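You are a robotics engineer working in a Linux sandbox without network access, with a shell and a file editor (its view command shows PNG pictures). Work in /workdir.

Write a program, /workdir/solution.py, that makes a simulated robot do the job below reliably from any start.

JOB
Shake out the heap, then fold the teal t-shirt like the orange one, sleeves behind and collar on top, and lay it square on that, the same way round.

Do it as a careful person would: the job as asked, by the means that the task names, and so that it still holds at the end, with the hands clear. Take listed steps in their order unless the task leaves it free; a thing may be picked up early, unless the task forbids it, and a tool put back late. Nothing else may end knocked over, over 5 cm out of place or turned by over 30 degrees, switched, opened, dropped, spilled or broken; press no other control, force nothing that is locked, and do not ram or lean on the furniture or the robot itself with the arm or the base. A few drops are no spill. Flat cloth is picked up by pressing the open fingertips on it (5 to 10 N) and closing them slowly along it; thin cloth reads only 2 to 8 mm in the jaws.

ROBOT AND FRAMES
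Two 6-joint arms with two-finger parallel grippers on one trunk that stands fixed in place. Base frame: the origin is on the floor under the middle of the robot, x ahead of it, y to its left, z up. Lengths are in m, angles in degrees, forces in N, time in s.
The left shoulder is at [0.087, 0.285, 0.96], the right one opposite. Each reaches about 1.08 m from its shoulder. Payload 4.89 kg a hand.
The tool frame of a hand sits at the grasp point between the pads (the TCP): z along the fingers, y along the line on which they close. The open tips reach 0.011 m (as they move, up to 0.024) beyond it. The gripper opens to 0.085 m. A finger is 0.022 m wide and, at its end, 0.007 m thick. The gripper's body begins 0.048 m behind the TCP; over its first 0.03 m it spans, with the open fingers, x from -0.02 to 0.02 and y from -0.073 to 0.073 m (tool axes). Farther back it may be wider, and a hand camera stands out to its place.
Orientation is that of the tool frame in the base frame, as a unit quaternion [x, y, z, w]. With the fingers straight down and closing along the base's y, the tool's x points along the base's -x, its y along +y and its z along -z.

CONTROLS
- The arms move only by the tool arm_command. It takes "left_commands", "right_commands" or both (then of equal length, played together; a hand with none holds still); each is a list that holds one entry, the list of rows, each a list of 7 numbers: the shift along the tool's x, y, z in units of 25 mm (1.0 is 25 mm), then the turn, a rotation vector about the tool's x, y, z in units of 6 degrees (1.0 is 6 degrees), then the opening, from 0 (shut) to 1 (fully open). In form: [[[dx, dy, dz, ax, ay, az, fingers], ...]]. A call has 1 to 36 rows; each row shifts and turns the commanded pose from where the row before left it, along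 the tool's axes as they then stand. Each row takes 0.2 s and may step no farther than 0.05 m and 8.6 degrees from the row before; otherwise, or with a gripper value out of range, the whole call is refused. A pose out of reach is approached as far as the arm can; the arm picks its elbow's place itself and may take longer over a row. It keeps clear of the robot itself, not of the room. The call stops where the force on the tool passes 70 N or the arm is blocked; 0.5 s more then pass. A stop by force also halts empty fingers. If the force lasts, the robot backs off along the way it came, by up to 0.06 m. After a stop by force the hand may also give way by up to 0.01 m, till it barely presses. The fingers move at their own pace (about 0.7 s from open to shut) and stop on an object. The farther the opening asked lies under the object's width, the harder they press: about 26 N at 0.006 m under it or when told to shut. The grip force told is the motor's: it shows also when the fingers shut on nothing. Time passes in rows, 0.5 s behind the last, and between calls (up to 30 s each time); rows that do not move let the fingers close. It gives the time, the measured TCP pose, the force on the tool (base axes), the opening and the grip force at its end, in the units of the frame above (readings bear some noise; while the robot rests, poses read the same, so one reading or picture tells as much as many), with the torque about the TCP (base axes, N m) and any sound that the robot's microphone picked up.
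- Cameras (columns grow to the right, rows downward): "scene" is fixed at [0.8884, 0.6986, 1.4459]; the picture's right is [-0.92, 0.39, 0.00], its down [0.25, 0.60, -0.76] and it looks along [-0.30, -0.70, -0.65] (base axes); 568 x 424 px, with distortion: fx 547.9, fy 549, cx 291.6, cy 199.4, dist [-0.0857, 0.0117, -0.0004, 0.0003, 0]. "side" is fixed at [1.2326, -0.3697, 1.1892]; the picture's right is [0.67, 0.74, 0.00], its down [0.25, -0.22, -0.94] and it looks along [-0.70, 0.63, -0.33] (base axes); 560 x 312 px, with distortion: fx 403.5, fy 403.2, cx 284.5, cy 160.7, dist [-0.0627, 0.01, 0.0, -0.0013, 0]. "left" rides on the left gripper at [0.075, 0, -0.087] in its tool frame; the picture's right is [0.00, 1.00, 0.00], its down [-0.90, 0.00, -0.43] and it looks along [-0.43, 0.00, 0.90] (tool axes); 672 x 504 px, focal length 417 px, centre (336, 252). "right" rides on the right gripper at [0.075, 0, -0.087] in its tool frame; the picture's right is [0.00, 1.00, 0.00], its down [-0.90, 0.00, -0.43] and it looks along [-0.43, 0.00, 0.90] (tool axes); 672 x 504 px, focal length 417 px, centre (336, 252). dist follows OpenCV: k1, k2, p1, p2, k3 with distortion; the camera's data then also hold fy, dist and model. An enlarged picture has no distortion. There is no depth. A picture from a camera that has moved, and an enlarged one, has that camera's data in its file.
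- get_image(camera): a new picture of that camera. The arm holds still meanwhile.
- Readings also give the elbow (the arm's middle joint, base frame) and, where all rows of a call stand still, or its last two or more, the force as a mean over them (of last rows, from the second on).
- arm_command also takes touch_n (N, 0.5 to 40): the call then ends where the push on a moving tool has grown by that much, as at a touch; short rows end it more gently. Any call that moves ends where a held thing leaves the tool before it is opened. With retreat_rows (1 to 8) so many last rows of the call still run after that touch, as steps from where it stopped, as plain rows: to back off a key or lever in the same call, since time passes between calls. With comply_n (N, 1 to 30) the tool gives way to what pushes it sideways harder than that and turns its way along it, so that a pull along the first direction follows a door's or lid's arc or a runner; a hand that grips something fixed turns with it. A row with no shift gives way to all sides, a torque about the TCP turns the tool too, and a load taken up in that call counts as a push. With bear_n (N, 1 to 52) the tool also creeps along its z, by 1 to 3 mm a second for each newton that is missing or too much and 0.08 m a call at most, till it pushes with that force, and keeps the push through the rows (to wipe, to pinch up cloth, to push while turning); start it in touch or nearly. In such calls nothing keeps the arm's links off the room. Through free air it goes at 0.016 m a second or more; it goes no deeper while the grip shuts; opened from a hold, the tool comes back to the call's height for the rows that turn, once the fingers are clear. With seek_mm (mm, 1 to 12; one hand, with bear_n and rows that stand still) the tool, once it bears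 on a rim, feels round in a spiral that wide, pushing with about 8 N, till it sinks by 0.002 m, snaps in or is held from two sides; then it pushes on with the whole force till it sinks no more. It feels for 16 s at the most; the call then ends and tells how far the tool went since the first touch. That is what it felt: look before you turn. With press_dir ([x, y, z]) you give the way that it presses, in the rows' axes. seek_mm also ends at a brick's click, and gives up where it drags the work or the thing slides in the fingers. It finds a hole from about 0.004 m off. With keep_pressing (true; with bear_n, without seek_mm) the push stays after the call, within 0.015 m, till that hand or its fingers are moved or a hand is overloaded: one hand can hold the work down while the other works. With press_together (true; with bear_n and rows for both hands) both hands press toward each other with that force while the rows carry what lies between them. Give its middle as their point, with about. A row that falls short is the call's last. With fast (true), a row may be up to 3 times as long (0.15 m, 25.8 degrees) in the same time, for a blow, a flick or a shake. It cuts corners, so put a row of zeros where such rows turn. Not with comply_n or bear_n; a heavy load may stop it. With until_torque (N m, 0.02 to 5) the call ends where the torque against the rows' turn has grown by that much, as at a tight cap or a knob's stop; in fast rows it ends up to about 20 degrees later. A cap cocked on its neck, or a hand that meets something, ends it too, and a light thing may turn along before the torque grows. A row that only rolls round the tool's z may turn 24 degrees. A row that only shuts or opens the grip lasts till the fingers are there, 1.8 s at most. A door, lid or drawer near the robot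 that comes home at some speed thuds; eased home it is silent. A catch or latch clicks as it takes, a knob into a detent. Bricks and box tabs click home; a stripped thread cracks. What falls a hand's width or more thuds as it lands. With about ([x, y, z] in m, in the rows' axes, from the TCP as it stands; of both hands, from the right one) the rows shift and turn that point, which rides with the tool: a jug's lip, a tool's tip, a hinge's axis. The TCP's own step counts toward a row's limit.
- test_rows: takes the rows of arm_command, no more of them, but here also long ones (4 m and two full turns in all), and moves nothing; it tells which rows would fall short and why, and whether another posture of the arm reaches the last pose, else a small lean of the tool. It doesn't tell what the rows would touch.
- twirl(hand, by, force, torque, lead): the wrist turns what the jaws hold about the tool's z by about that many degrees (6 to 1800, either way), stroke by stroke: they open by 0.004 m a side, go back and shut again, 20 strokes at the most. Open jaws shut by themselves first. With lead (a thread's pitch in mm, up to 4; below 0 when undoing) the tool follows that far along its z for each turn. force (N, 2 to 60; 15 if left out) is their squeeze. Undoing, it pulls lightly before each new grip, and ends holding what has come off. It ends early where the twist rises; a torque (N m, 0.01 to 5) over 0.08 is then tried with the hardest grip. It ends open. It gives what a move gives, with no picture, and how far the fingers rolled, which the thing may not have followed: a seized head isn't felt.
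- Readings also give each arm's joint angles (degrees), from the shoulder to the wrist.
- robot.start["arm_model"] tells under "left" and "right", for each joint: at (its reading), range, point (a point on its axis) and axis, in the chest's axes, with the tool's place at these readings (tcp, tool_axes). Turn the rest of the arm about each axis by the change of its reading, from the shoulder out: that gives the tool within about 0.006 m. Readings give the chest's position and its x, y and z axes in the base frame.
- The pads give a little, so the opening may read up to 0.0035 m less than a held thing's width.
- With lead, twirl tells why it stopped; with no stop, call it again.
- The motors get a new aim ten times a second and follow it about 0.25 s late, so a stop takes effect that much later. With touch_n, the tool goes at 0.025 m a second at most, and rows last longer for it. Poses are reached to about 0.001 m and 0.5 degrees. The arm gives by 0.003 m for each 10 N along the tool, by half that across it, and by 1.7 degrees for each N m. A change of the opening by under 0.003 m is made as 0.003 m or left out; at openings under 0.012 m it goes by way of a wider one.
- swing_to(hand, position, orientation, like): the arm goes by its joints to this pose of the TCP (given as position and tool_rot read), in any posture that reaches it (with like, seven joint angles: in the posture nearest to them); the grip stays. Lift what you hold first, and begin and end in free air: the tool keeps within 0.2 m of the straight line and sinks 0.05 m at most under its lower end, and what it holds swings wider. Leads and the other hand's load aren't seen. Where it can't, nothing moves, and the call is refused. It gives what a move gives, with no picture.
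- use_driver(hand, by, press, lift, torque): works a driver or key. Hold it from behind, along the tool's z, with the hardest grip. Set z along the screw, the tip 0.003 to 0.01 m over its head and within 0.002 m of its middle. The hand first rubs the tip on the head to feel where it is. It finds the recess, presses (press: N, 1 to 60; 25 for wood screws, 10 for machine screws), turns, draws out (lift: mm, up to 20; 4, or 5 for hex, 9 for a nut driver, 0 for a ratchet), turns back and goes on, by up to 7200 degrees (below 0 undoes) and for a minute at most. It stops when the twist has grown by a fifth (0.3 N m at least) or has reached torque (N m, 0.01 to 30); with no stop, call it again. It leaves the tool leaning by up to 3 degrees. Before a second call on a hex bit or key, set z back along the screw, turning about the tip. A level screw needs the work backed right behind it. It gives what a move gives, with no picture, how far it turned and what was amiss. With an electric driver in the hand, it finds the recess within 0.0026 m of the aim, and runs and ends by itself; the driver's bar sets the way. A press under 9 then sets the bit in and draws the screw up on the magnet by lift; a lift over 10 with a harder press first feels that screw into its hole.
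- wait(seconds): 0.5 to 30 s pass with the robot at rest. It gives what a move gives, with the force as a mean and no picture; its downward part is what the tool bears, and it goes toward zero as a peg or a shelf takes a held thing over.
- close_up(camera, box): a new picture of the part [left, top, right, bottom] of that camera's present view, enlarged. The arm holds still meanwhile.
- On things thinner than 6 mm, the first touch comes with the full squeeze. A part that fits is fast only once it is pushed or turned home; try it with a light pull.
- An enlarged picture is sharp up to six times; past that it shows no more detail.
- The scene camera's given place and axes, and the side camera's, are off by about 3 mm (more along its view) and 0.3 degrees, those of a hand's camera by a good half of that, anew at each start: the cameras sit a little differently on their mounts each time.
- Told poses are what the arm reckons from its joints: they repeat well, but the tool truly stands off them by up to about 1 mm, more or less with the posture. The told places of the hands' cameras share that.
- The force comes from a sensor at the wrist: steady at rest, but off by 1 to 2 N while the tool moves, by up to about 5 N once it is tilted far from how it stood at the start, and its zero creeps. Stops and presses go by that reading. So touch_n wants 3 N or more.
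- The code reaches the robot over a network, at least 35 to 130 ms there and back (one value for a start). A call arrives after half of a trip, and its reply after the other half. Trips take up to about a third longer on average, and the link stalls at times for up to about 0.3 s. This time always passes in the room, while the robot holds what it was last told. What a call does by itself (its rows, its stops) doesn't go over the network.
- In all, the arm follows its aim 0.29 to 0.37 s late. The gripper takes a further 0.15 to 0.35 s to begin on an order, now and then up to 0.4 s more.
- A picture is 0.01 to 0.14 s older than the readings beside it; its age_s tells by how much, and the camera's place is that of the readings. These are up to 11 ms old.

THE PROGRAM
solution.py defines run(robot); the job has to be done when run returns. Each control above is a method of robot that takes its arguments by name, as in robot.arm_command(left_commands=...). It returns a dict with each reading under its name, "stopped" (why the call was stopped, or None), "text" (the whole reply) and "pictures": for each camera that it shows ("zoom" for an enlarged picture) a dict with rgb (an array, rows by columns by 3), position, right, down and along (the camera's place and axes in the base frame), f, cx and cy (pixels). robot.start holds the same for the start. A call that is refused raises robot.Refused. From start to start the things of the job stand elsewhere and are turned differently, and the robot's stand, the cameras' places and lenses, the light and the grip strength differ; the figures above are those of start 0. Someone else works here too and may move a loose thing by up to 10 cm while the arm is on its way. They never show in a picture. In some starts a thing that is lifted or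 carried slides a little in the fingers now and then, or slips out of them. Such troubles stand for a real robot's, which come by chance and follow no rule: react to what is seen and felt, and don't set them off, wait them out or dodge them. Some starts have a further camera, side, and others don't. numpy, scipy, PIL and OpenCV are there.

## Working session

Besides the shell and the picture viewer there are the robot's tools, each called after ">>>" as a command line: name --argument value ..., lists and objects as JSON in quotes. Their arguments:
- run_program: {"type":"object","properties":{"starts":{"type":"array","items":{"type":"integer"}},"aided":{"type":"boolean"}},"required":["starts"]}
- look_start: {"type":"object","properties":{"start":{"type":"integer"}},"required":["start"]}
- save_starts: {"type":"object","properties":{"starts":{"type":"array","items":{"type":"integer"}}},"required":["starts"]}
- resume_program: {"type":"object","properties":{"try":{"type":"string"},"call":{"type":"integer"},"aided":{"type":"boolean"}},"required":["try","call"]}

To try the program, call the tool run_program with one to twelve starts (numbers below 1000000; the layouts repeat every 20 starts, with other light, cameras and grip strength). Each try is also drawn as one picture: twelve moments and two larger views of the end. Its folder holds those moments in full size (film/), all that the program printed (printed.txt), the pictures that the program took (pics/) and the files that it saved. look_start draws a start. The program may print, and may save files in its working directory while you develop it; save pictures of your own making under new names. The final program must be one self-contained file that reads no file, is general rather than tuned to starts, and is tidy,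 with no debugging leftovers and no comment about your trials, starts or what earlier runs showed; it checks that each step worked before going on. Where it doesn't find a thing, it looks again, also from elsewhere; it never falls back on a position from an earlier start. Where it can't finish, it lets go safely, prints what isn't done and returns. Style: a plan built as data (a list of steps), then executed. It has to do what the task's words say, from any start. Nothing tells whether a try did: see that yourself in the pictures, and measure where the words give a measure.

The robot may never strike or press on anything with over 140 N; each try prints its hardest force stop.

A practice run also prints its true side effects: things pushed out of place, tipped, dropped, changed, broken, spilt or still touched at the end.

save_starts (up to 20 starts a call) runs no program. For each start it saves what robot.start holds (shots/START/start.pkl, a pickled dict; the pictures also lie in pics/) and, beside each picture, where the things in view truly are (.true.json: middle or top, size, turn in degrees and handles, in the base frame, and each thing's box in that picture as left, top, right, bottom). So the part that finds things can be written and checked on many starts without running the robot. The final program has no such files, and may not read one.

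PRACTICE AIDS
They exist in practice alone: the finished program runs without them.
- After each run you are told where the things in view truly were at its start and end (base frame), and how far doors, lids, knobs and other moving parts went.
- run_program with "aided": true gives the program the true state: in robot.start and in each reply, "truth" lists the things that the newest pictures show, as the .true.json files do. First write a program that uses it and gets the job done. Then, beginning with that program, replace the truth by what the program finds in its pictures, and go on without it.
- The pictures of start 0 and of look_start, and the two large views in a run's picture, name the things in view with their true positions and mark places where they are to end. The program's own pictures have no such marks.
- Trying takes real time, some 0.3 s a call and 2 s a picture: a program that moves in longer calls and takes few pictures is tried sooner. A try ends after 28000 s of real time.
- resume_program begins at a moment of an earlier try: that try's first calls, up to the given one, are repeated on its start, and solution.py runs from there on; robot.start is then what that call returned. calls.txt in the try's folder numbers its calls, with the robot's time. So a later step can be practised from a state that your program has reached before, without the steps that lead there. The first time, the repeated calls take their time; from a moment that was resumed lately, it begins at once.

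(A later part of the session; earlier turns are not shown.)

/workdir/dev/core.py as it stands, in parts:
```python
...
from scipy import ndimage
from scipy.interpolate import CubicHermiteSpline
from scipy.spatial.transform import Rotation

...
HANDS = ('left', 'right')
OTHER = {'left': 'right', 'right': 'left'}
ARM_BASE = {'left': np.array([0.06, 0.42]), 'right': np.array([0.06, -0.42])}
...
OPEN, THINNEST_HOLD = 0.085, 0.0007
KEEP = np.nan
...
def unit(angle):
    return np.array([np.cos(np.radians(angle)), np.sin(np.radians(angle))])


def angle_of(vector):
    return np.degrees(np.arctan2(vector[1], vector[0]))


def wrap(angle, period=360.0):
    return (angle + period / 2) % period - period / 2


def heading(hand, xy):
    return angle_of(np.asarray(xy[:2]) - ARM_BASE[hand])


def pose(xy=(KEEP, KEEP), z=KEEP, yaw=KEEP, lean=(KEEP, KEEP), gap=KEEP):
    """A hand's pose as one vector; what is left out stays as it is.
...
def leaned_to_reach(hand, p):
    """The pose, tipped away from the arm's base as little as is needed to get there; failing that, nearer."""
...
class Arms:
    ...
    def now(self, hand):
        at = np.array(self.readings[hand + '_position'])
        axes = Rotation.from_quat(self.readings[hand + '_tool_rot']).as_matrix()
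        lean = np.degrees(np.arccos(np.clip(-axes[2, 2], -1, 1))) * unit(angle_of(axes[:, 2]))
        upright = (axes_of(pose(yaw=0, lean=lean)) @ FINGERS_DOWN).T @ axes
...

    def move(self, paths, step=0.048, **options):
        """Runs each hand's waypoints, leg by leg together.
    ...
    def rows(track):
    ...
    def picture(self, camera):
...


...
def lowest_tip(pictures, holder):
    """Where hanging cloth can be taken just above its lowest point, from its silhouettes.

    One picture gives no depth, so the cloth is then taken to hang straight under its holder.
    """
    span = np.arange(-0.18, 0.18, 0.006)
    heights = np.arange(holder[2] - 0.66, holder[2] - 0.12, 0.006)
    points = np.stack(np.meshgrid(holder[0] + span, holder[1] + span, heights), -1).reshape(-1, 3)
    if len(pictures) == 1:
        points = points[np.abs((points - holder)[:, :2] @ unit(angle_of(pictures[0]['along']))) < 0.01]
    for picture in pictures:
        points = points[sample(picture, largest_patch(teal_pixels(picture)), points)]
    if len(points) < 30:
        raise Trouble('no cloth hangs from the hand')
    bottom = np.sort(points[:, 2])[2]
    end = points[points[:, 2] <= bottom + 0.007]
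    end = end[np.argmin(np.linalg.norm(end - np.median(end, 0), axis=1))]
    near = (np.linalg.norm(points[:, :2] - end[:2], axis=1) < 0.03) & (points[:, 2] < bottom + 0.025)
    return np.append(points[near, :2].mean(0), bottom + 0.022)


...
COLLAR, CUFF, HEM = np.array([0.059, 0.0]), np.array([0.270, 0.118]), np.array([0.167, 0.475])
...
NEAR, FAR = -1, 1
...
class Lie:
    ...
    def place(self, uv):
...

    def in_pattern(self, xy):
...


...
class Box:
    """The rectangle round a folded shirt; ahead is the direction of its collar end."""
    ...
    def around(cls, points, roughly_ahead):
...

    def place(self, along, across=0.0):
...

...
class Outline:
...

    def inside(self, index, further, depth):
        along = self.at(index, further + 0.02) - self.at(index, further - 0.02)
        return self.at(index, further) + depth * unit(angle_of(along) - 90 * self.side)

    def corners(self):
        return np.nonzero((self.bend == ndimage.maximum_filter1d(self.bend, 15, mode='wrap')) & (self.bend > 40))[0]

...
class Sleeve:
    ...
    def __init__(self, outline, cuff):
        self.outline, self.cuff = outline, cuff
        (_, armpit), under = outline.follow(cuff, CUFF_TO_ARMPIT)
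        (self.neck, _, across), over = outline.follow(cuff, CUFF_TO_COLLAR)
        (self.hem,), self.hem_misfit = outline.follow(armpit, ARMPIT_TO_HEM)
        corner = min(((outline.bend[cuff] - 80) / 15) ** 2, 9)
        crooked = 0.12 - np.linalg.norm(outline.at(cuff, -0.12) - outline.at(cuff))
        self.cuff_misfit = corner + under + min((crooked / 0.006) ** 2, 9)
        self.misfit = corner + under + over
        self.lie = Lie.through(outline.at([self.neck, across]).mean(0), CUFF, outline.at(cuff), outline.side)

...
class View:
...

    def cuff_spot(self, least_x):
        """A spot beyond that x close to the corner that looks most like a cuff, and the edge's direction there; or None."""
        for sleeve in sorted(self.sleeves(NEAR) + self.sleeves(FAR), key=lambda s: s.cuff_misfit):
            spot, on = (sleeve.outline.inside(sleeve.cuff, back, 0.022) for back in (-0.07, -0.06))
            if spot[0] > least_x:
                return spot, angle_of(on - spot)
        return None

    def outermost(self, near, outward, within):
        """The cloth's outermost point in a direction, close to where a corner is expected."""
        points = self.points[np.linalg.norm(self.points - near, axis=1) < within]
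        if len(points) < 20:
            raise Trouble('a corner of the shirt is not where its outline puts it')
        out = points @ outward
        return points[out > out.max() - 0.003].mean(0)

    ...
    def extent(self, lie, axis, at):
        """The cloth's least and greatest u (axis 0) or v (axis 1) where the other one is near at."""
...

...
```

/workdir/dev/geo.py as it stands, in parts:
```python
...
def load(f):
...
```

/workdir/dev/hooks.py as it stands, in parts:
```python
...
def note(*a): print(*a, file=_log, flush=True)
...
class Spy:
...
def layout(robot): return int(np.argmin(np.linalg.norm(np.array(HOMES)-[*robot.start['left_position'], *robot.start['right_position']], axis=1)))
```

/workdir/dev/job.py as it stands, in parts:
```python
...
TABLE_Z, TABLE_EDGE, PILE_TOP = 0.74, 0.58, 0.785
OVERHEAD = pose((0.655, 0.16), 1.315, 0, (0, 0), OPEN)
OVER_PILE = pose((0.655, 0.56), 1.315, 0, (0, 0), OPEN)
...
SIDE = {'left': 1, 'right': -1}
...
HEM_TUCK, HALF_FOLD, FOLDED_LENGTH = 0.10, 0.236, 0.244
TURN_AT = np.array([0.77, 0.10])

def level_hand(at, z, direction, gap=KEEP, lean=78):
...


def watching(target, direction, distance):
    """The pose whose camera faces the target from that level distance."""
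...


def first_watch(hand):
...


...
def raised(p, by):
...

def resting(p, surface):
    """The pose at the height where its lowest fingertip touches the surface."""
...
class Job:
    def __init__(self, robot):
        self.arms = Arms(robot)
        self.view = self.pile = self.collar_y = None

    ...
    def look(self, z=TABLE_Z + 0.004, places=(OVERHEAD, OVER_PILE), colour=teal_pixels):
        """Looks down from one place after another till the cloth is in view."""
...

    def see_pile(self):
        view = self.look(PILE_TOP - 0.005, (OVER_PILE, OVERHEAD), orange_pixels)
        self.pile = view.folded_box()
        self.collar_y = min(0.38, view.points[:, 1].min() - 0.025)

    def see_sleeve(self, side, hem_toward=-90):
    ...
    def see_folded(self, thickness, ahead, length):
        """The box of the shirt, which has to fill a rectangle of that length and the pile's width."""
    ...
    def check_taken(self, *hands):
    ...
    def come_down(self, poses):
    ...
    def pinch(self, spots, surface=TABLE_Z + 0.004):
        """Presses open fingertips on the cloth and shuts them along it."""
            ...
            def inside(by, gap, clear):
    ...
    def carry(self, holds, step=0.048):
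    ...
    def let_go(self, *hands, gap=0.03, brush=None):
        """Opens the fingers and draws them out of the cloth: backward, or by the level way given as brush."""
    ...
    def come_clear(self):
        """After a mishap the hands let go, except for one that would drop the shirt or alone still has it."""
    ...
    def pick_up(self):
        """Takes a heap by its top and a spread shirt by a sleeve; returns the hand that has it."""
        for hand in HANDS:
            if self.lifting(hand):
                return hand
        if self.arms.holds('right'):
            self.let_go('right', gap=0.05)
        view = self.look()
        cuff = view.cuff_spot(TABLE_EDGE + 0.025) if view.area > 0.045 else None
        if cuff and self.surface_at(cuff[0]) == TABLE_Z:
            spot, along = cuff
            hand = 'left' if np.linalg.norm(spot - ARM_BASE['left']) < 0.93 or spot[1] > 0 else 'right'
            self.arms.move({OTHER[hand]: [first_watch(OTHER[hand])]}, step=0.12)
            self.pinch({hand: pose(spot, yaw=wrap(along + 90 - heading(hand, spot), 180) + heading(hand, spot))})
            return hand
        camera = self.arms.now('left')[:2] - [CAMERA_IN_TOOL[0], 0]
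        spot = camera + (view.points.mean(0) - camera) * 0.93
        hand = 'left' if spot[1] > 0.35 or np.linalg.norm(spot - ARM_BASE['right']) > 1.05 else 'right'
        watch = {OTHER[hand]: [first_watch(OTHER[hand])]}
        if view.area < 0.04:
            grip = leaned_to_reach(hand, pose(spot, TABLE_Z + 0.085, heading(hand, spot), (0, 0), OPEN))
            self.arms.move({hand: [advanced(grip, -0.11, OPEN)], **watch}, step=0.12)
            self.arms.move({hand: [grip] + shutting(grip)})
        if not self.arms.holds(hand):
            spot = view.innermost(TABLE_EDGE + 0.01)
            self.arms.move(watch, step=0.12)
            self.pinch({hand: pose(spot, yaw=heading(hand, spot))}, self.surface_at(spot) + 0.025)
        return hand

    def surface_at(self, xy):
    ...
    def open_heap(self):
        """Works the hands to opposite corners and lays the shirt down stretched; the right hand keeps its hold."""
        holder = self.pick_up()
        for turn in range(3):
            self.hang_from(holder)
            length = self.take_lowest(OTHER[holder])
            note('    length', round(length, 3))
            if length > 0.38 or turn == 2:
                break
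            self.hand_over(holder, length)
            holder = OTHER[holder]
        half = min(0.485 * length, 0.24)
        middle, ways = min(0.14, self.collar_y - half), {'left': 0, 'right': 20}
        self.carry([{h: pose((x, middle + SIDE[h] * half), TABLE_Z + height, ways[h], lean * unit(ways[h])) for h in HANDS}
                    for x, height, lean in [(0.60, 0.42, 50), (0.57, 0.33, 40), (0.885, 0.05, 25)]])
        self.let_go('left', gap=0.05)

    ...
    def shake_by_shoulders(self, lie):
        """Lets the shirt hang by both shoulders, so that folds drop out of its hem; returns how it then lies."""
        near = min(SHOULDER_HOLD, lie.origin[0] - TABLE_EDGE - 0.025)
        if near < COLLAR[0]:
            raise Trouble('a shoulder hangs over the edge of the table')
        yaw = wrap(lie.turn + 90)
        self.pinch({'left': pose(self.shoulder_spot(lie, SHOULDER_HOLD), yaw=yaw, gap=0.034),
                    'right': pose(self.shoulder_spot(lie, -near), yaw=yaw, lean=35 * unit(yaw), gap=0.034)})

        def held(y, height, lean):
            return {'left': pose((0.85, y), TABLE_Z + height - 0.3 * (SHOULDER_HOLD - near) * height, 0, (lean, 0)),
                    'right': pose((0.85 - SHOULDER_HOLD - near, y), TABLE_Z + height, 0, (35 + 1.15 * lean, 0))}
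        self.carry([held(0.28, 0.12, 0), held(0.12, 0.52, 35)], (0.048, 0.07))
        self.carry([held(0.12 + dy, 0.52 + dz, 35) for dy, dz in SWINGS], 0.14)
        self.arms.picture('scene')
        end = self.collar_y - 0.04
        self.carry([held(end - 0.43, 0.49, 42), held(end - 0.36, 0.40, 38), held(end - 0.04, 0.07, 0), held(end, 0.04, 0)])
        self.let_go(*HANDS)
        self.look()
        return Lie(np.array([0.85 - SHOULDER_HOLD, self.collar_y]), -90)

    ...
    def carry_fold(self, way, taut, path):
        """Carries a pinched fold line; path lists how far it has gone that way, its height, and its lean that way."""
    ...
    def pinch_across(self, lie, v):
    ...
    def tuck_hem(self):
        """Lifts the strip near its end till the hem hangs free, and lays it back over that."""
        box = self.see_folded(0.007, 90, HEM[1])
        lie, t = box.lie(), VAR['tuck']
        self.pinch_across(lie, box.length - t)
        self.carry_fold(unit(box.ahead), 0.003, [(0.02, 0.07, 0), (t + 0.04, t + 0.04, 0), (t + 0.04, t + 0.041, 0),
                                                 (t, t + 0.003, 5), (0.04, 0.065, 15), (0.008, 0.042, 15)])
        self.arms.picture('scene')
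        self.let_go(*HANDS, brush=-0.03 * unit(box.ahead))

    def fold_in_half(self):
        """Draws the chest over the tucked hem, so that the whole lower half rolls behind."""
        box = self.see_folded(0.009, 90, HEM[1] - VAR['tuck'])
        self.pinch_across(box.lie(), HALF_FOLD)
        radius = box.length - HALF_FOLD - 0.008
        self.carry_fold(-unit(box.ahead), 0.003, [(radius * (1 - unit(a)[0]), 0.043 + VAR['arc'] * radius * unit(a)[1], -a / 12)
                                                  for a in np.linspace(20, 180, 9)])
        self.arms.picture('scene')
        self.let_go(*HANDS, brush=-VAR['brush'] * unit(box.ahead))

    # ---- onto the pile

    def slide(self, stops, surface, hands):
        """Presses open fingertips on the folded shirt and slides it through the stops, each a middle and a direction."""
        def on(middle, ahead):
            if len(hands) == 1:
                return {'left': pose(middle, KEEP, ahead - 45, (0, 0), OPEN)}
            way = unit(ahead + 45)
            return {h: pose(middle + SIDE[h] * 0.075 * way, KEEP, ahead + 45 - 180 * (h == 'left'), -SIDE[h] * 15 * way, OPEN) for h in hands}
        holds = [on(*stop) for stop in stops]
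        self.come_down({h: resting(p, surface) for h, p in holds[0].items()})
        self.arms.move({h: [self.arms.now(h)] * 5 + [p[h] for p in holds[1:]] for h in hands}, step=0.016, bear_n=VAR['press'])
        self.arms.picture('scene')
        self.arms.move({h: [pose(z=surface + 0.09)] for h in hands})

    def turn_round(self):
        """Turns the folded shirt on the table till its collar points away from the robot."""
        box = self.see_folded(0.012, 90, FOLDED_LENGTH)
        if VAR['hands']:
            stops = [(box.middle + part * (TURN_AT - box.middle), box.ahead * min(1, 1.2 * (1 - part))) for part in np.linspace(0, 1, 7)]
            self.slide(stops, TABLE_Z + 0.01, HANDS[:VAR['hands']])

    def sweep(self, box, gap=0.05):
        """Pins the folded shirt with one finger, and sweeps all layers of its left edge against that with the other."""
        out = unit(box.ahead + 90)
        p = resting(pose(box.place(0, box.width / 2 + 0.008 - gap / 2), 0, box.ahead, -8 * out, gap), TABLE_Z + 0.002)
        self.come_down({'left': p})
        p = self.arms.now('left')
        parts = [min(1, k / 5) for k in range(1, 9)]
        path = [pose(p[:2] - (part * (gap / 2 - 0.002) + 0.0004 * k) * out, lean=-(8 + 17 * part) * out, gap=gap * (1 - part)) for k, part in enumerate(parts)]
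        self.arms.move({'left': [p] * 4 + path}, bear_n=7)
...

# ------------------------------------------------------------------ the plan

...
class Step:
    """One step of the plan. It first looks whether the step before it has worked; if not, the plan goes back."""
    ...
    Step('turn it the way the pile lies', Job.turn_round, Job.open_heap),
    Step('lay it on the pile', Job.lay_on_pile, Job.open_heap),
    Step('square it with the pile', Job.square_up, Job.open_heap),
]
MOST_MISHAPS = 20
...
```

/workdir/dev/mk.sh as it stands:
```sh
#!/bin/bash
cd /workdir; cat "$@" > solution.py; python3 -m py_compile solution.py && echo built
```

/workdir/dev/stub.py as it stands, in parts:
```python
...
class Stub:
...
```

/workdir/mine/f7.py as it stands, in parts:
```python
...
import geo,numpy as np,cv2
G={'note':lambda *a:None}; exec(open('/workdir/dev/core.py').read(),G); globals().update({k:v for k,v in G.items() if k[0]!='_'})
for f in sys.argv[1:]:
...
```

```bash
cd /workdir; cp dev/job.py dev/job_v5.py; cp dev/core.py dev/core_v5.py; python - <<'E'
import re
c=open('dev/core.py').read()
a=c.index("    def cuff_spot(self"); b=c.index("    def outermost(self")
c=c[:a]+'''    def nearest_tip(self, least_x):
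        """A spot just inside the tip that lies nearest to the robot beyond that x, and the way into the cloth there."""
        points = self.points[self.points[:, 0] > min(least_x, np.median(self.points[:, 0]))]
        front = points[points[:, 0] < points[:, 0].min() + 0.003]
        tip = front[np.argsort(front[:, 1])[len(front) // 2]]
        inward = angle_of(points[np.linalg.norm(points - tip, axis=1) < 0.07].mean(0) - tip)
        return tip + 0.033 * unit(inward), inward

'''+c[b:]
c=c.replace('''        crooked = 0.12 - np.linalg.norm(outline.at(cuff, -0.12) - outline.at(cuff))
        self.cuff_misfit = corner + under + min((crooked / 0.006) ** 2, 9)
''','')
a=c.index("    def inside(self, index"); b=c.index("    def corners(self)")
c=c[:a]+c[b:]
c=c.replace('''    bottom = np.sort(points[:, 2])[2]
    end = points[points[:, 2] <= bottom + 0.007]
    end = end[np.argmin(np.linalg.norm(end - np.median(end, 0), axis=1))]
''','''    low = points[:, 2] + VAR['tilt'] * (points[:, 1] - holder[1])
    end = points[low <= np.sort(low)[2] + 0.007]
    bottom = np.sort(end[:, 2])[2]
    end = end[np.argmin(np.linalg.norm(end - np.median(end, 0), axis=1))]
''')
open('dev/core.py','w').write(c)

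j=open('dev/job.py').read()
a=j.index("        cuff = view.cuff_spot("); b=j.index("        camera = self.arms.now('left')")
j=j[:a]+'''        spot, inward = view.nearest_tip(TABLE_EDGE + 0.01)
        if view.area > 0.045 and self.surface_at(spot) == TABLE_Z:
            hand = 'left' if np.linalg.norm(spot - ARM_BASE['left']) < 0.93 or spot[1] > 0 else 'right'
            self.arms.move({OTHER[hand]: [first_watch(OTHER[hand])]}, step=0.12)
            self.pinch({hand: pose(spot, yaw=wrap(inward - heading(hand, spot), 180) + heading(hand, spot))})
            return hand
'''+j[b:]
j=j.replace("pose(spot, TABLE_Z + 0.085, heading","pose(spot, TABLE_Z + VAR['top'], heading")
j=j.replace("if length > 0.38 or turn == 2:","if length > 0.48 or turn == 2:")
j=j.replace("Takes a heap by its top and a spread shirt by a sleeve","Takes a heap by its top and a spread shirt by a corner")

a=j.index("    def fold_in_half(self)"); b=j.index("# ------------------------------------------------------------------ the plan")
j=j[:a]+'''    def fold_in_half(self):
        """Draws the chest over the lower half, which rolls behind; a first lift draws that in where room is short."""
        box = self.see_folded(0.009, 90, HEM[1] - VAR['tuck'])
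        self.pinch_across(box.lie(), VAR['half'])
        flap = box.length - VAR['half'] - 0.008
        travel = min(2 * flap, self.arms.now('left')[1] - CLEAR_TO_Y)
        drawn = 2 * flap - travel + 0.02
        back, top = 0.3 * drawn, max(0.6 * flap, 0.8 * drawn)
        arc = [((travel + back) * (1 - unit(a)[0]) / 2 - back, 0.043 + top * unit(a)[1], -a / 12) for a in np.linspace(60, 180, 7)]
        self.carry_fold(-unit(box.ahead), 0.003, [(-back, 0.043 + 0.8 * drawn, 0), *arc])
        self.let_go(*HANDS, brush=-0.02 * unit(box.ahead))

    # ---- onto the pile

    def turn_round(self):
        """Presses open fingertips on the folded shirt and turns it on the table till its collar points away."""
        box, ahead = self.see_folded(0.014, 90, FOLDED_LENGTH), np.clip(self.pile.ahead, -3, 20)
        goal = MEETING_POINT - ALONGSIDE * unit(ahead + 90)
        holds = []
        for part in np.linspace(0, 1, 9):
            middle = box.middle + part * (goal - box.middle) + [0, 0.065 * unit(180 * part)[1]]
            across = np.interp(part, (0.05, 0.9), (box.ahead, ahead)) + 45
            holds.append({h: pose(middle + SIDE[h] * 0.075 * unit(across), KEEP, across - 180 * (h == 'left'),
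                                  -SIDE[h] * 15 * unit(across), OPEN) for h in HANDS})
        self.come_down({h: resting(p, TABLE_Z + 0.01) for h, p in holds[0].items()})
        self.arms.move({h: [self.arms.now(h)] * 5 + [p[h] for p in holds[1:]] for h in HANDS}, step=0.016, bear_n=VAR['press'])
        self.arms.move({h: [pose(z=TABLE_Z + 0.10)] for h in HANDS})

    def push_tray(self, goal):
        """Pushes the tray by a long side with both fingertips, set where it takes no twist, till the pile lies in that box."""
        pile = self.pile
        shift, turn = goal.middle - pile.middle, goal.ahead - pile.ahead
        side = np.sign(shift @ unit(pile.ahead + 90))
        slant = np.radians(wrap(angle_of(shift) - pile.ahead - turn / 2 - side * 90))
        along = side * (TRAY_GYRATION ** 2 * np.radians(turn) / np.linalg.norm(shift) + TRAY_HALF_WIDTH * np.sin(slant)) / np.cos(slant)

        def behind(part, clear=0.0):
            box = Box(pile.middle + part * shift, pile.ahead + part * turn, 0, 0)
            at = box.place(np.clip(along, -0.08, 0.08), -side * (TRAY_HALF_WIDTH + 0.011 + clear))
            return resting(pose(at, 0, box.ahead + side * 90, (0, 0), OPEN), TABLE_Z + 0.003)
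        self.arms.move({'left': [raised(behind(0, 0.03), 0.16)]}, step=0.12)
        self.come_down({'left': behind(0, 0.03)})
        path = [behind(0, -0.004), *map(behind, (0.25, 0.5, 0.75, 0.95, 1)), behind(1, 0.02), raised(behind(1, 0.03), 0.14)]
        self.arms.move({'left': path}, step=(0.012, 0.025, 0.025, 0.025, 0.025, 0.008, 0.02, 0.048))

    def fetch_pile(self):
        """The pile stands out of the right hand's reach, so its tray is slid alongside the folded shirt."""
        box = self.see_folded(0.014, self.pile.ahead, FOLDED_LENGTH)
        self.see_pile()
        self.home = self.home or self.pile
        self.push_tray(Box(box.place(0, ALONGSIDE), box.ahead, 0, 0))

    def sweep(self, spots, ahead, gap):
        """Pins the folded shirt with one finger of each hand, and sweeps all layers of its left edge against that with the other."""
        out = unit(ahead + 90)
        leans = {'left': -8 * out, 'right': VAR['lean'] * unit(ahead) - 8 * out}
        self.come_down({h: resting(pose(spots[h] + (0.008 - gap / 2) * out, 0, ahead, leans[h], gap), TABLE_Z + 0.002) for h in HANDS})
        paths = {}
        for hand in HANDS:
            p = self.arms.now(hand)
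            paths[hand] = [p] * 4 + [pose(p[:2] - (part * (gap / 2 - 0.002) + 0.0004 * k) * out, lean=p[4:6] - 15 * part * out, gap=gap * (1 - part))
                                     for k, part in enumerate(np.minimum(np.arange(1, 9) / 5, 1))]
        self.arms.move(paths, bear_n=7)
        self.check_taken(*HANDS)

    def lay_on_pile(self):
        """Takes the folded shirt by both ends of its left edge and draws it onto the pile, its other edge trailing."""
        self.see_pile((OVERHEAD, OVER_PILE))
        pile, box = self.pile, self.see_folded(0.014, self.pile.ahead, FOLDED_LENGTH)
        lie, vs = box.lie(), {'left': VAR['v'], 'right': box.length - 0.028}
        edge = np.median([self.view.extent(lie, 0, v)[0] for v in np.linspace(0.04, box.length - 0.03, 7)])
        self.sweep({h: lie.place((min(edge, self.view.extent(lie, 0, v)[0]), v)) for h, v in vs.items()}, box.ahead, VAR['sweep'])
        self.arms.picture('scene')
        target = Box(pile.middle, pile.ahead, box.length, box.width).lie()
        starts = {h: self.arms.now(h) for h in HANDS}
        ends = {h: target.place(lie.in_pattern(p[:2]) - [VAR['over'], SIDE[h] * 0.003]) for h, p in starts.items()}
        left, rise = unit(pile.ahead + 90), VAR['rise']
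        holds = [{h: pose(p[:2] + part * (ends[h] - p[:2]), z, pile.ahead, VAR['lean'] * unit(pile.ahead) * (h == 'right') - lean * left)
                  for h, p in starts.items()}
                 for part, z, lean in [(0.05, TABLE_Z + 0.06, 23), (0.2, PILE_TOP + rise, 20), (0.5, PILE_TOP + rise, 15), (0.88, PILE_TOP + rise, 10), (1, PILE_TOP + 0.037, 5)]]
        self.carry(holds[:3], 0.03)
        self.arms.picture('scene')
        self.carry(holds[3:], 0.03)
        self.arms.picture('scene')
        self.let_go(*HANDS, brush=VAR['brush'] * left)

    def result(self, places):
        pile = self.pile
        view = self.look(PILE_TOP + 0.014, places)
        box = Box.around(view.points, pile.ahead)
        off = box.middle - pile.middle
        note('    result', np.round([off @ unit(pile.ahead), off @ unit(pile.ahead + 90), box.ahead - pile.ahead, box.length, box.width, view.area / (box.length * box.width)], 3).tolist(), pile)

    def return_pile(self):
        self.result((OVERHEAD,))
        self.push_tray(self.home)
        self.pile = self.home
        self.result((OVER_PILE,))
        self.side_view()

    def side_view(self):
        self.arms.move({'left': [watching(np.append(self.pile.middle, PILE_TOP + 0.2), 0, 0.33) + pose((0, 0), 0, 0, (-35, 0), 0)]}, step=0.13)
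        self.arms.picture('left')


'''+j[b:]
j=j.replace("TURN_AT = np.array([0.77, 0.10])","CLEAR_TO_Y, MEETING_POINT, ALONGSIDE = -0.165, np.array([0.765, 0.24]), 0.272\nTRAY_HALF_WIDTH, TRAY_GYRATION = 0.125, 0.15")
j=j.replace("self.view = self.pile = self.collar_y = None","self.view = self.pile = self.home = self.collar_y = None")
j=j.replace('''    def see_pile(self):
        view = self.look(PILE_TOP - 0.005, (OVER_PILE, OVERHEAD), orange_pixels)
''','''    def see_pile(self, places=(OVER_PILE, OVERHEAD)):
        view = self.look(PILE_TOP - 0.005, places, orange_pixels)
''')
j=j.replace('''    Step('lay it on the pile', Job.lay_on_pile, Job.open_heap),
    Step('square it with the pile', Job.square_up, Job.open_heap),
''','''    Step('slide the pile alongside', Job.fetch_pile, Job.open_heap),
    Step('lay it on the pile', Job.lay_on_pile, Job.open_heap),
    Step('slide the pile back', Job.return_pile, Job.open_heap),
''')
j=j.replace('''        box = self.see_folded(0.007, 90, HEM[1])
        lie, t = box.lie(), VAR['tuck']
''','''        if not VAR['tuck']: return
        box = self.see_folded(0.007, 90, HEM[1])
        lie, t = box.lie(), VAR['tuck']
''').replace("        self.arms.picture('scene')\n        self.let_go(*HANDS, brush=-0.03 * unit(box.ahead))","        self.let_go(*HANDS, brush=-0.03 * unit(box.ahead))")
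j=j.replace("        self.arms.picture('scene')\n        end = self.collar_y","        end = self.collar_y")
open('dev/job.py','w').write(j)
c=open('dev/core.py').read().replace("from scipy.interpolate import CubicHermiteSpline\n",""); open('dev/core.py','w').write(c)
E
cat > dev/e9.py <<'E'

VARS = {0: (.085, .3), 1: (.085, .3), 3: (.085, .3), 4: (.105, 0), 6: (.105, 0), 8: (.105, 0), 10: (.12, 0), 12: (.12, 0), 16: (.12, 0),
        7: (.085, .3), 19: (.105, 0), 11: (.12, 0)}
VAR = {}
def probe(job, robot):
    arms = job.arms
    def held(y, height, lean, closer, side, k):
        return {'left': pose((0.85, y), TABLE_Z + height, 0, (lean, -side * lean / 35), OPEN),
                'right': pose((0.60 + closer, y), TABLE_Z + height, 0, (35 + k * lean, side * lean / 35), OPEN)}
    arms.move({h: [p] for h, p in held(0.26, 0.18, 5, 0, 0, 1).items()}, step=0.1)
    for side, k, top in ((0, 1.15, 35), (15, 1.15, 35), (-15, 1.15, 35), (0, 0.8, 35), (0, 1.15, 28), (15, 1.4, 28)):
        for closer in (0, 0.02, 0.04, 0.06):
            T = {h: [arms.now(h)] + [leaned_to_reach(h, held(0.28 - 0.16 * t, 0.12 + 0.4 * t, top * t, closer, side, k)[h]) for t in np.linspace(0.15, 1, 14)] for h in HANDS}
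            o = robot._r.test_rows(**{h + '_commands': [arms.rows(T[h])] for h in HANDS})
            note('probe', side, k, top, closer, ' '.join(l for l in o['text'].split('\n') if not l.startswith(('clock', 'left_', 'right_', 'chest')))[:260])
def run(robot):
    k = layout(robot)
    VAR.update(zip(('top', 'tilt'), VARS[k]))
    note(k, VAR)
    robot = Spy(robot); robot.limit = 112
    job = Job(robot)
    try:
        job.see_pile()
        if k == 19: probe(job, robot)
        for attempt in range(2):
            try:
                job.open_heap()
                job.see_sleeve(NEAR, -60)
                if job.view.area > 0.08: break
            except Trouble as e:
                note('TROUBLE', repr(e)); job.come_clear()
        if robot.clock < 75 and job.arms.holds('right'):
            job.arms.move({'right': [pose(z=1.1), level_hand((0.72, -0.2), 1.40, 10)]})
            job.home = job.pile; note('    pile', job.pile)
            goal = Box(MEETING_POINT, np.clip(job.pile.ahead, -3, 20), 0, 0)
            job.push_tray(goal); job.see_pile((OVERHEAD,)); note('    pile', job.pile, goal)
            job.push_tray(job.home); job.see_pile(); note('    pile', job.pile)
    except TimeUp as e: note('TROUBLE', repr(e))
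    except Exception: note(traceback.format_exc())
E
dev/mk.sh dev/core.py dev/job.py dev/hooks.py dev/e9.py; cat > mine/t9.py <<'E'
import sys,os,glob; sys.path.insert(0,'/workdir/dev'); os.makedirs('/tmp/t',exist_ok=True); os.chdir('/tmp/t')
import stub,geo,numpy as np,cv2,traceback
G={}; exec(open('/workdir/solution.py').read(),G); G['_log']=sys.stdout
k=int(sys.argv[1])
L=lambda r,s,c: geo.load(glob.glob(f'/workdir/runs/{r}_start{s}/c{c:03d}*left.png')[0])
tips=iter([[.76,.05,1.28]]*2+[[.72,.18,1.03]]*2+[[.76,.05,.97]]*2+[[.72,.18,.98]]*90)
G['lowest_tip']=lambda p,h: np.array(next(tips)); G['probe']=lambda *a:None
pile=geo.load(glob.glob(f'/workdir/runs/0[01][01267]_start{k}/c002*left.png')[0])
seq=iter([pile,L('011',2,4)]+([L('012',1,25),L('012',1,30)] if '-h' in sys.argv else [])+[L('011',2,25),pile,pile])
def pics(c,s):
    if c=='left' and s.r['left_position'][2]>1.3 and abs(s.r['left_position'][0]-.655)<.01: return next(seq)
    return pile
S=stub.Stub(pics,k); _a=S.arm_command
def a(**kw):
    o=_a(**kw)
    if '-q' in sys.argv: print('     q',S.q['left'].round(),S.q['right'].round())
    return o
S.arm_command=a
G['run'](S)
E
python mine/t9.py 7 | cut -c1-150; python mine/t9.py 0 -h | tail -22 | cut -c1-150
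python - <<'E'
import sys,glob; sys.path.insert(0,'dev'); import geo,numpy as np
G={'note':lambda *a:None,'VAR':{'tilt':0}}; exec(open('dev/core.py').read(),G)
for s in (0,1,4,6,2,5,7):
    P=[geo.load(f) for f in sorted(glob.glob(f'runs/012_start{s}/c*lowest*png'))[:6]]
    for t in (0,.15,.3):
        G['VAR']['tilt']=t; print(s,t,G['lowest_tip'](P[:3],np.array([.76,.05,1.48])).round(3),G['lowest_tip'](P[3:],np.array([.74,.2,1.48])).round(3),end=' | ')
    print()
E
```

```text
built
7 {'top': 0.085, 'tilt': 0.3}
1 1.2/0 see_pile.look | L 655,560,1315 o85.0 F0,0,0 | R 550,-200,1000 o85.0 F0,0,0 
2 see_pile.look PIC left 
3 2.6/0 pick_up.look | L 655,160,1315 o85.0 F0,0,0 | R 550,-200,1000 o85.0 F0,0,0 
4 pick_up.look PIC left 
5 4.4/0 open_heap.pick_up | L 604,321,1161 o85.0 F0,0,0 | R 760,216,930 o85.0 F0,0,0 
6 6.6/0 open_heap.pick_up | L 604,321,1161 o85.0 F0,0,0 | R 787,240,820 o3.0 F0,0,0 
7 9.4/0 open_heap.hang_from | L 604,321,1161 o85.0 F0,0,0 | R 760,50,1480 o3.0 F0,0,0 
8 open_heap.take_lowest PIC left 
9 10.6/0 open_heap.take_lowest | L 607,167,1321 o85.0 F0,0,0 | R 760,50,1480 o3.0 F0,0,0 
10 open_heap.take_lowest PIC left 
11 11.8/1 open_heap.take_lowest | L 574,100,1321 o85.0 F0,0,0 | R 760,50,1480 o3.0 F0,0,0 
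12 open_heap.take_lowest PIC left 
13 14.4/1 open_heap.take_lowest | L 765,49,1279 o3.0 F0,0,0 | R 760,50,1480 o3.0 F0,0,0 
    length 0.2
14 17.0/1 open_heap.hand_over | L 750,205,1360 o3.0 F0,0,0 | R 667,-21,1360 o85.0 F0,0,0 
15 18.8/1 open_heap.hang_from | L 740,200,1480 o3.0 F0,0,0 | R 659,-102,1161 o85.0 F0,0,0 
16 open_heap.take_lowest PIC right 
17 20.0/1 open_heap.take_lowest | L 740,200,1480 o3.0 F0,0,0 | R 623,47,1071 o85.0 F0,0,0 
18 open_heap.take_lowest PIC right 
19 21.2/1 open_heap.take_lowest | L 740,200,1480 o3.0 F0,0,0 | R 573,104,1071 o85.0 F0,0,0 
20 open_heap.take_lowest PIC right 
21 23.6/1 open_heap.take_lowest | L 740,200,1480 o3.0 F0,0,0 | R 724,182,1029 o3.0 F0,0,0 
    length 0.451
22 27.2/1 open_heap.hand_over | L 655,301,1360 o85.0 F0,0,0 | R 750,-30,1360 o3.0 F0,0,0 
23 29.0/1 open_heap.hang_from | L 604,321,1161 o85.0 F0,0,0 | R 760,50,1480 o3.0 F0,0,0 
24 open_heap.take_lowest PIC left 
   !! jump left 0 [0.605 0.27  1.111] [ 7.  5. 12. 51.  5. 37.]
25 30.2/1 open_heap.take_lowest | L 607,167,1011 o85.0 F0,0,0 | R 760,50,1480 o3.0 F0,0,0 
26 open_heap.take_lowest PIC left 
27 31.4/1 open_heap.take_lowest | L 574,100,1011 o85.0 F0,0,0 | R 760,50,1480 o3.0 F0,0,0 
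28 open_heap.take_lowest PIC left 
29 34.0/1 open_heap.take_lowest | L 765,49,969 o3.0 F0,0,0 | R 760,50,1480 o3.0 F0,0,0 
    length 0.51
30 38.6/2 open_heap.carry | L 885,380,790 o3.0 F0,0,0 | R 885,-100,790 o3.0 F0,0,0 
31 40.6/2 open_heap.let_go | L 868,380,874 o50.0 F0,0,0 | R 885,-100,790 o3.0 F0,0,0 
32 42.2/2 see_sleeve.look | L 655,160,1315 o85.0 F0,0,0 | R 885,-100,790 o3.0 F0,0,0 
33 see_sleeve.look PIC left 
    fit ([0.712, 0.317], -44, -1) 1.0 area 0.107 print 0
34 45.8/2 run | L 655,160,1315 o85.0 F0,0,0 | R 720,-200,1400 o3.0 F0,0,0 
    pile Box(middle=array([0.78124266, 0.62873073]), ahead=np.float64(-27.593274136133438), length=np.float64(0.2275255836649388), width=np.float64(0.
35 47.8/2 run.push_tray | L 810,801,914 o85.0 F0,0,0 | R 720,-200,1400 o3.0 F0,0,0 
36 49.6/2 push_tray.come_down | L 810,801,754 o85.0 F0,0,0 | R 720,-200,1400 o3.0 F0,0,0 
37 55.8/2 run.push_tray | L 720,409,894 o85.0 F0,0,0 | R 720,-200,1400 o3.0 F0,0,0 
38 57.4/2 see_pile.look | L 655,160,1315 o85.0 F0,0,0 | R 720,-200,1400 o3.0 F0,0,0 
39 see_pile.look PIC left 
    pile Box(middle=array([0.78124266, 0.62873073]), ahead=np.float64(-27.593274136133438), length=np.float64(0.2275255836649388), width=np.float64(0.
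40 58.8/2 run.push_tray | L 655,160,914 o85.0 F0,0,0 | R 720,-200,1400 o3.0 F0,0,0 
41 60.6/2 push_tray.come_down | L 655,160,754 o85.0 F0,0,0 | R 720,-200,1400 o3.0 F0,0,0 
42 63.2/2 run.push_tray | L 655,160,894 o85.0 F0,0,0 | R 720,-200,1400 o3.0 F0,0,0 
43 64.8/2 see_pile.look | L 655,560,1315 o85.0 F0,0,0 | R 720,-200,1400 o3.0 F0,0,0 
44 see_pile.look PIC left 
    pile Box(middle=array([0.78124266, 0.62873073]), ahead=np.float64(-27.593274136133438), length=np.float64(0.2275255836649388), width=np.float64(0.
45 open_heap.take_lowest PIC right 
46 60.8/2 open_heap.take_lowest | L 740,200,1480 o3.0 F0,0,0 | R 724,182,979 o3.0 F0,0,0 
    length 0.501
47 65.4/2 open_heap.carry | L 885,380,790 o3.0 F0,0,0 | R 885,-100,790 o3.0 F0,0,0 
48 67.4/2 open_heap.let_go | L 868,380,874 o50.0 F0,0,0 | R 885,-100,790 o3.0 F0,0,0 
49 69.0/2 see_sleeve.look | L 655,160,1315 o85.0 F0,0,0 | R 885,-100,790 o3.0 F0,0,0 
50 see_sleeve.look PIC left 
    fit ([0.712, 0.317], -44, -1) 1.0 area 0.107 print 0
51 72.6/3 run | L 655,160,1315 o85.0 F0,0,0 | R 720,-200,1400 o3.0 F0,0,0 
    pile Box(middle=array([0.78185605, 0.5391078 ]), ahead=np.float64(-12.246014429840304), length=np.float64(0.23016328929986296), width=np.float64(0
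52 74.4/3 run.push_tray | L 796,706,914 o85.0 F0,0,0 | R 720,-200,1400 o3.0 F0,0,0 
53 76.2/3 push_tray.come_down | L 796,706,754 o85.0 F0,0,0 | R 720,-200,1400 o3.0 F0,0,0 
54 81.4/3 run.push_tray | L 752,407,894 o85.0 F0,0,0 | R 720,-200,1400 o3.0 F0,0,0 
55 83.0/3 see_pile.look | L 655,160,1315 o85.0 F0,0,0 | R 720,-200,1400 o3.0 F0,0,0 
56 see_pile.look PIC left 
    pile Box(middle=array([0.78185605, 0.5391078 ]), ahead=np.float64(-12.246014429840304), length=np.float64(0.23016328929986296), width=np.float64(0
57 84.4/3 run.push_tray | L 655,160,914 o85.0 F0,0,0 | R 720,-200,1400 o3.0 F0,0,0 
58 86.2/3 push_tray.come_down | L 655,160,754 o85.0 F0,0,0 | R 720,-200,1400 o3.0 F0,0,0 
59 88.8/3 run.push_tray | L 655,160,894 o85.0 F0,0,0 | R 720,-200,1400 o3.0 F0,0,0 
60 90.4/3 see_pile.look | L 655,560,1315 o85.0 F0,0,0 | R 720,-200,1400 o3.0 F0,0,0 
61 see_pile.look PIC left 
    pile Box(middle=array([0.78185605, 0.5391078 ]), ahead=np.float64(-12.246014429840304), length=np.float64(0.23016328929986296), width=np.float64(0
0 0 [0.807 0.079 1.286] [0.744 0.131 1.07 ] | 0 0.15 [0.821 0.046 1.286] [0.738 0.124 1.07 ] | 0 0.3 [0.851 0.018 1.292] [0.738 0.124 1.07 ] | 
1 0 [0.807 0.09  1.28 ] [0.77  0.151 1.076] | 1 0.15 [0.833 0.052 1.28 ] [0.763 0.131 1.076] | 1 0.3 [0.856 0.011 1.292] [0.756 0.123 1.076] | 
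4 0 [0.79  0.008 1.28 ] [0.723 0.121 1.028] | 4 0.15 [7.97e-01 1.00e-03 1.28e+00] [0.722 0.12  1.028] | 4 0.3 [ 0.801 -0.002  1.28 ] [0.722 0.12  1.028] | 
6 0 [ 0.808 -0.003  1.274] [0.699 0.129 1.028] | 6 0.15 [ 0.814 -0.007  1.274] [0.698 0.128 1.028] | 6 0.3 [ 0.819 -0.011  1.274] [0.698 0.128 1.028] | 
2 0 [0.766 0.075 1.25 ] [0.68  0.202 1.016] | 2 0.15 [0.767 0.074 1.25 ] [0.677 0.197 1.016] | 2 0.3 [0.769 0.072 1.25 ] [0.672 0.179 1.016] | 
5 0 [0.753 0.138 1.268] [0.692 0.203 1.034] | 5 0.15 [0.754 0.135 1.268] [0.68  0.18  1.034] | 5 0.3 [0.763 0.13  1.268] [0.672 0.154 1.04 ] | 
7 0 [0.749 0.126 1.262] [0.695 0.206 1.04 ] | 7 0.15 [0.754 0.123 1.262] [0.69  0.198 1.04 ] | 7 0.3 [0.755 0.119 1.262] [0.676 0.125 1.04 ] | <string>:862: RuntimeWarning: invalid value encountered in scalar divide
<string>:862: RuntimeWarning: invalid value encountered in scalar divide
```

```bash
cd /workdir; python - <<'E'
c=open('dev/core.py').read()
c=c.replace("low = points[:, 2] + VAR['tilt'] * (points[:, 1] - holder[1])","low = points[:, 2] + VAR['tilt'] * (points[:, 2].min() > holder[2] - 0.28) * ((points - holder) @ pictures[-1]['right'])")
open('dev/core.py','w').write(c)
E
python - <<'E'
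import sys,glob; sys.path.insert(0,'dev'); import geo,numpy as np
G={'note':lambda *a:None,'VAR':{'tilt':0}}; exec(open('dev/core.py').read(),G)
for s in (0,1,4,6,2,5,7):
    P=[geo.load(f) for f in sorted(glob.glob(f'runs/012_start{s}/c*lowest*png'))[:6]]
    for t in (0,.15,.3):
        G['VAR']['tilt']=t; print(s,t,G['lowest_tip'](P[:3],np.array([.76,.05,1.48])).round(3),end=' | ')
    print(P[2]['right'].round(2))
E
dev/mk.sh dev/core.py dev/job.py dev/hooks.py dev/e9.py
```

```text
0 0 [0.807 0.079 1.286] | 0 0.15 [0.797 0.051 1.286] | 0 0.3 [0.781 0.02  1.298] | [0.26 0.97 0.  ]
1 0 [0.807 0.09  1.28 ] | 1 0.15 [0.809 0.058 1.28 ] | 1 0.3 [0.804 0.018 1.292] | [ 0.26  0.97 -0.  ]
4 0 [0.79  0.008 1.28 ] | 4 0.15 [7.97e-01 1.00e-03 1.28e+00] | 4 0.3 [7.97e-01 1.00e-03 1.28e+00] | [0.26 0.97 0.  ]
6 0 [ 0.808 -0.003  1.274] | 6 0.15 [ 0.814 -0.007  1.274] | 6 0.3 [ 0.814 -0.007  1.274] | [ 0.26  0.97 -0.01]
2 0 [0.766 0.075 1.25 ] | 2 0.15 [0.766 0.075 1.25 ] | 2 0.3 [0.767 0.073 1.25 ] | [ 0.26  0.97 -0.  ]
5 0 [0.753 0.138 1.268] | 5 0.15 [0.753 0.138 1.268] | 5 0.3 [0.754 0.135 1.268] | [ 0.26  0.97 -0.  ]
7 0 [0.749 0.126 1.262] | 7 0.15 [0.754 0.123 1.262] | 7 0.3 [0.755 0.119 1.262] | [0.26 0.97 0.  ]
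built
```

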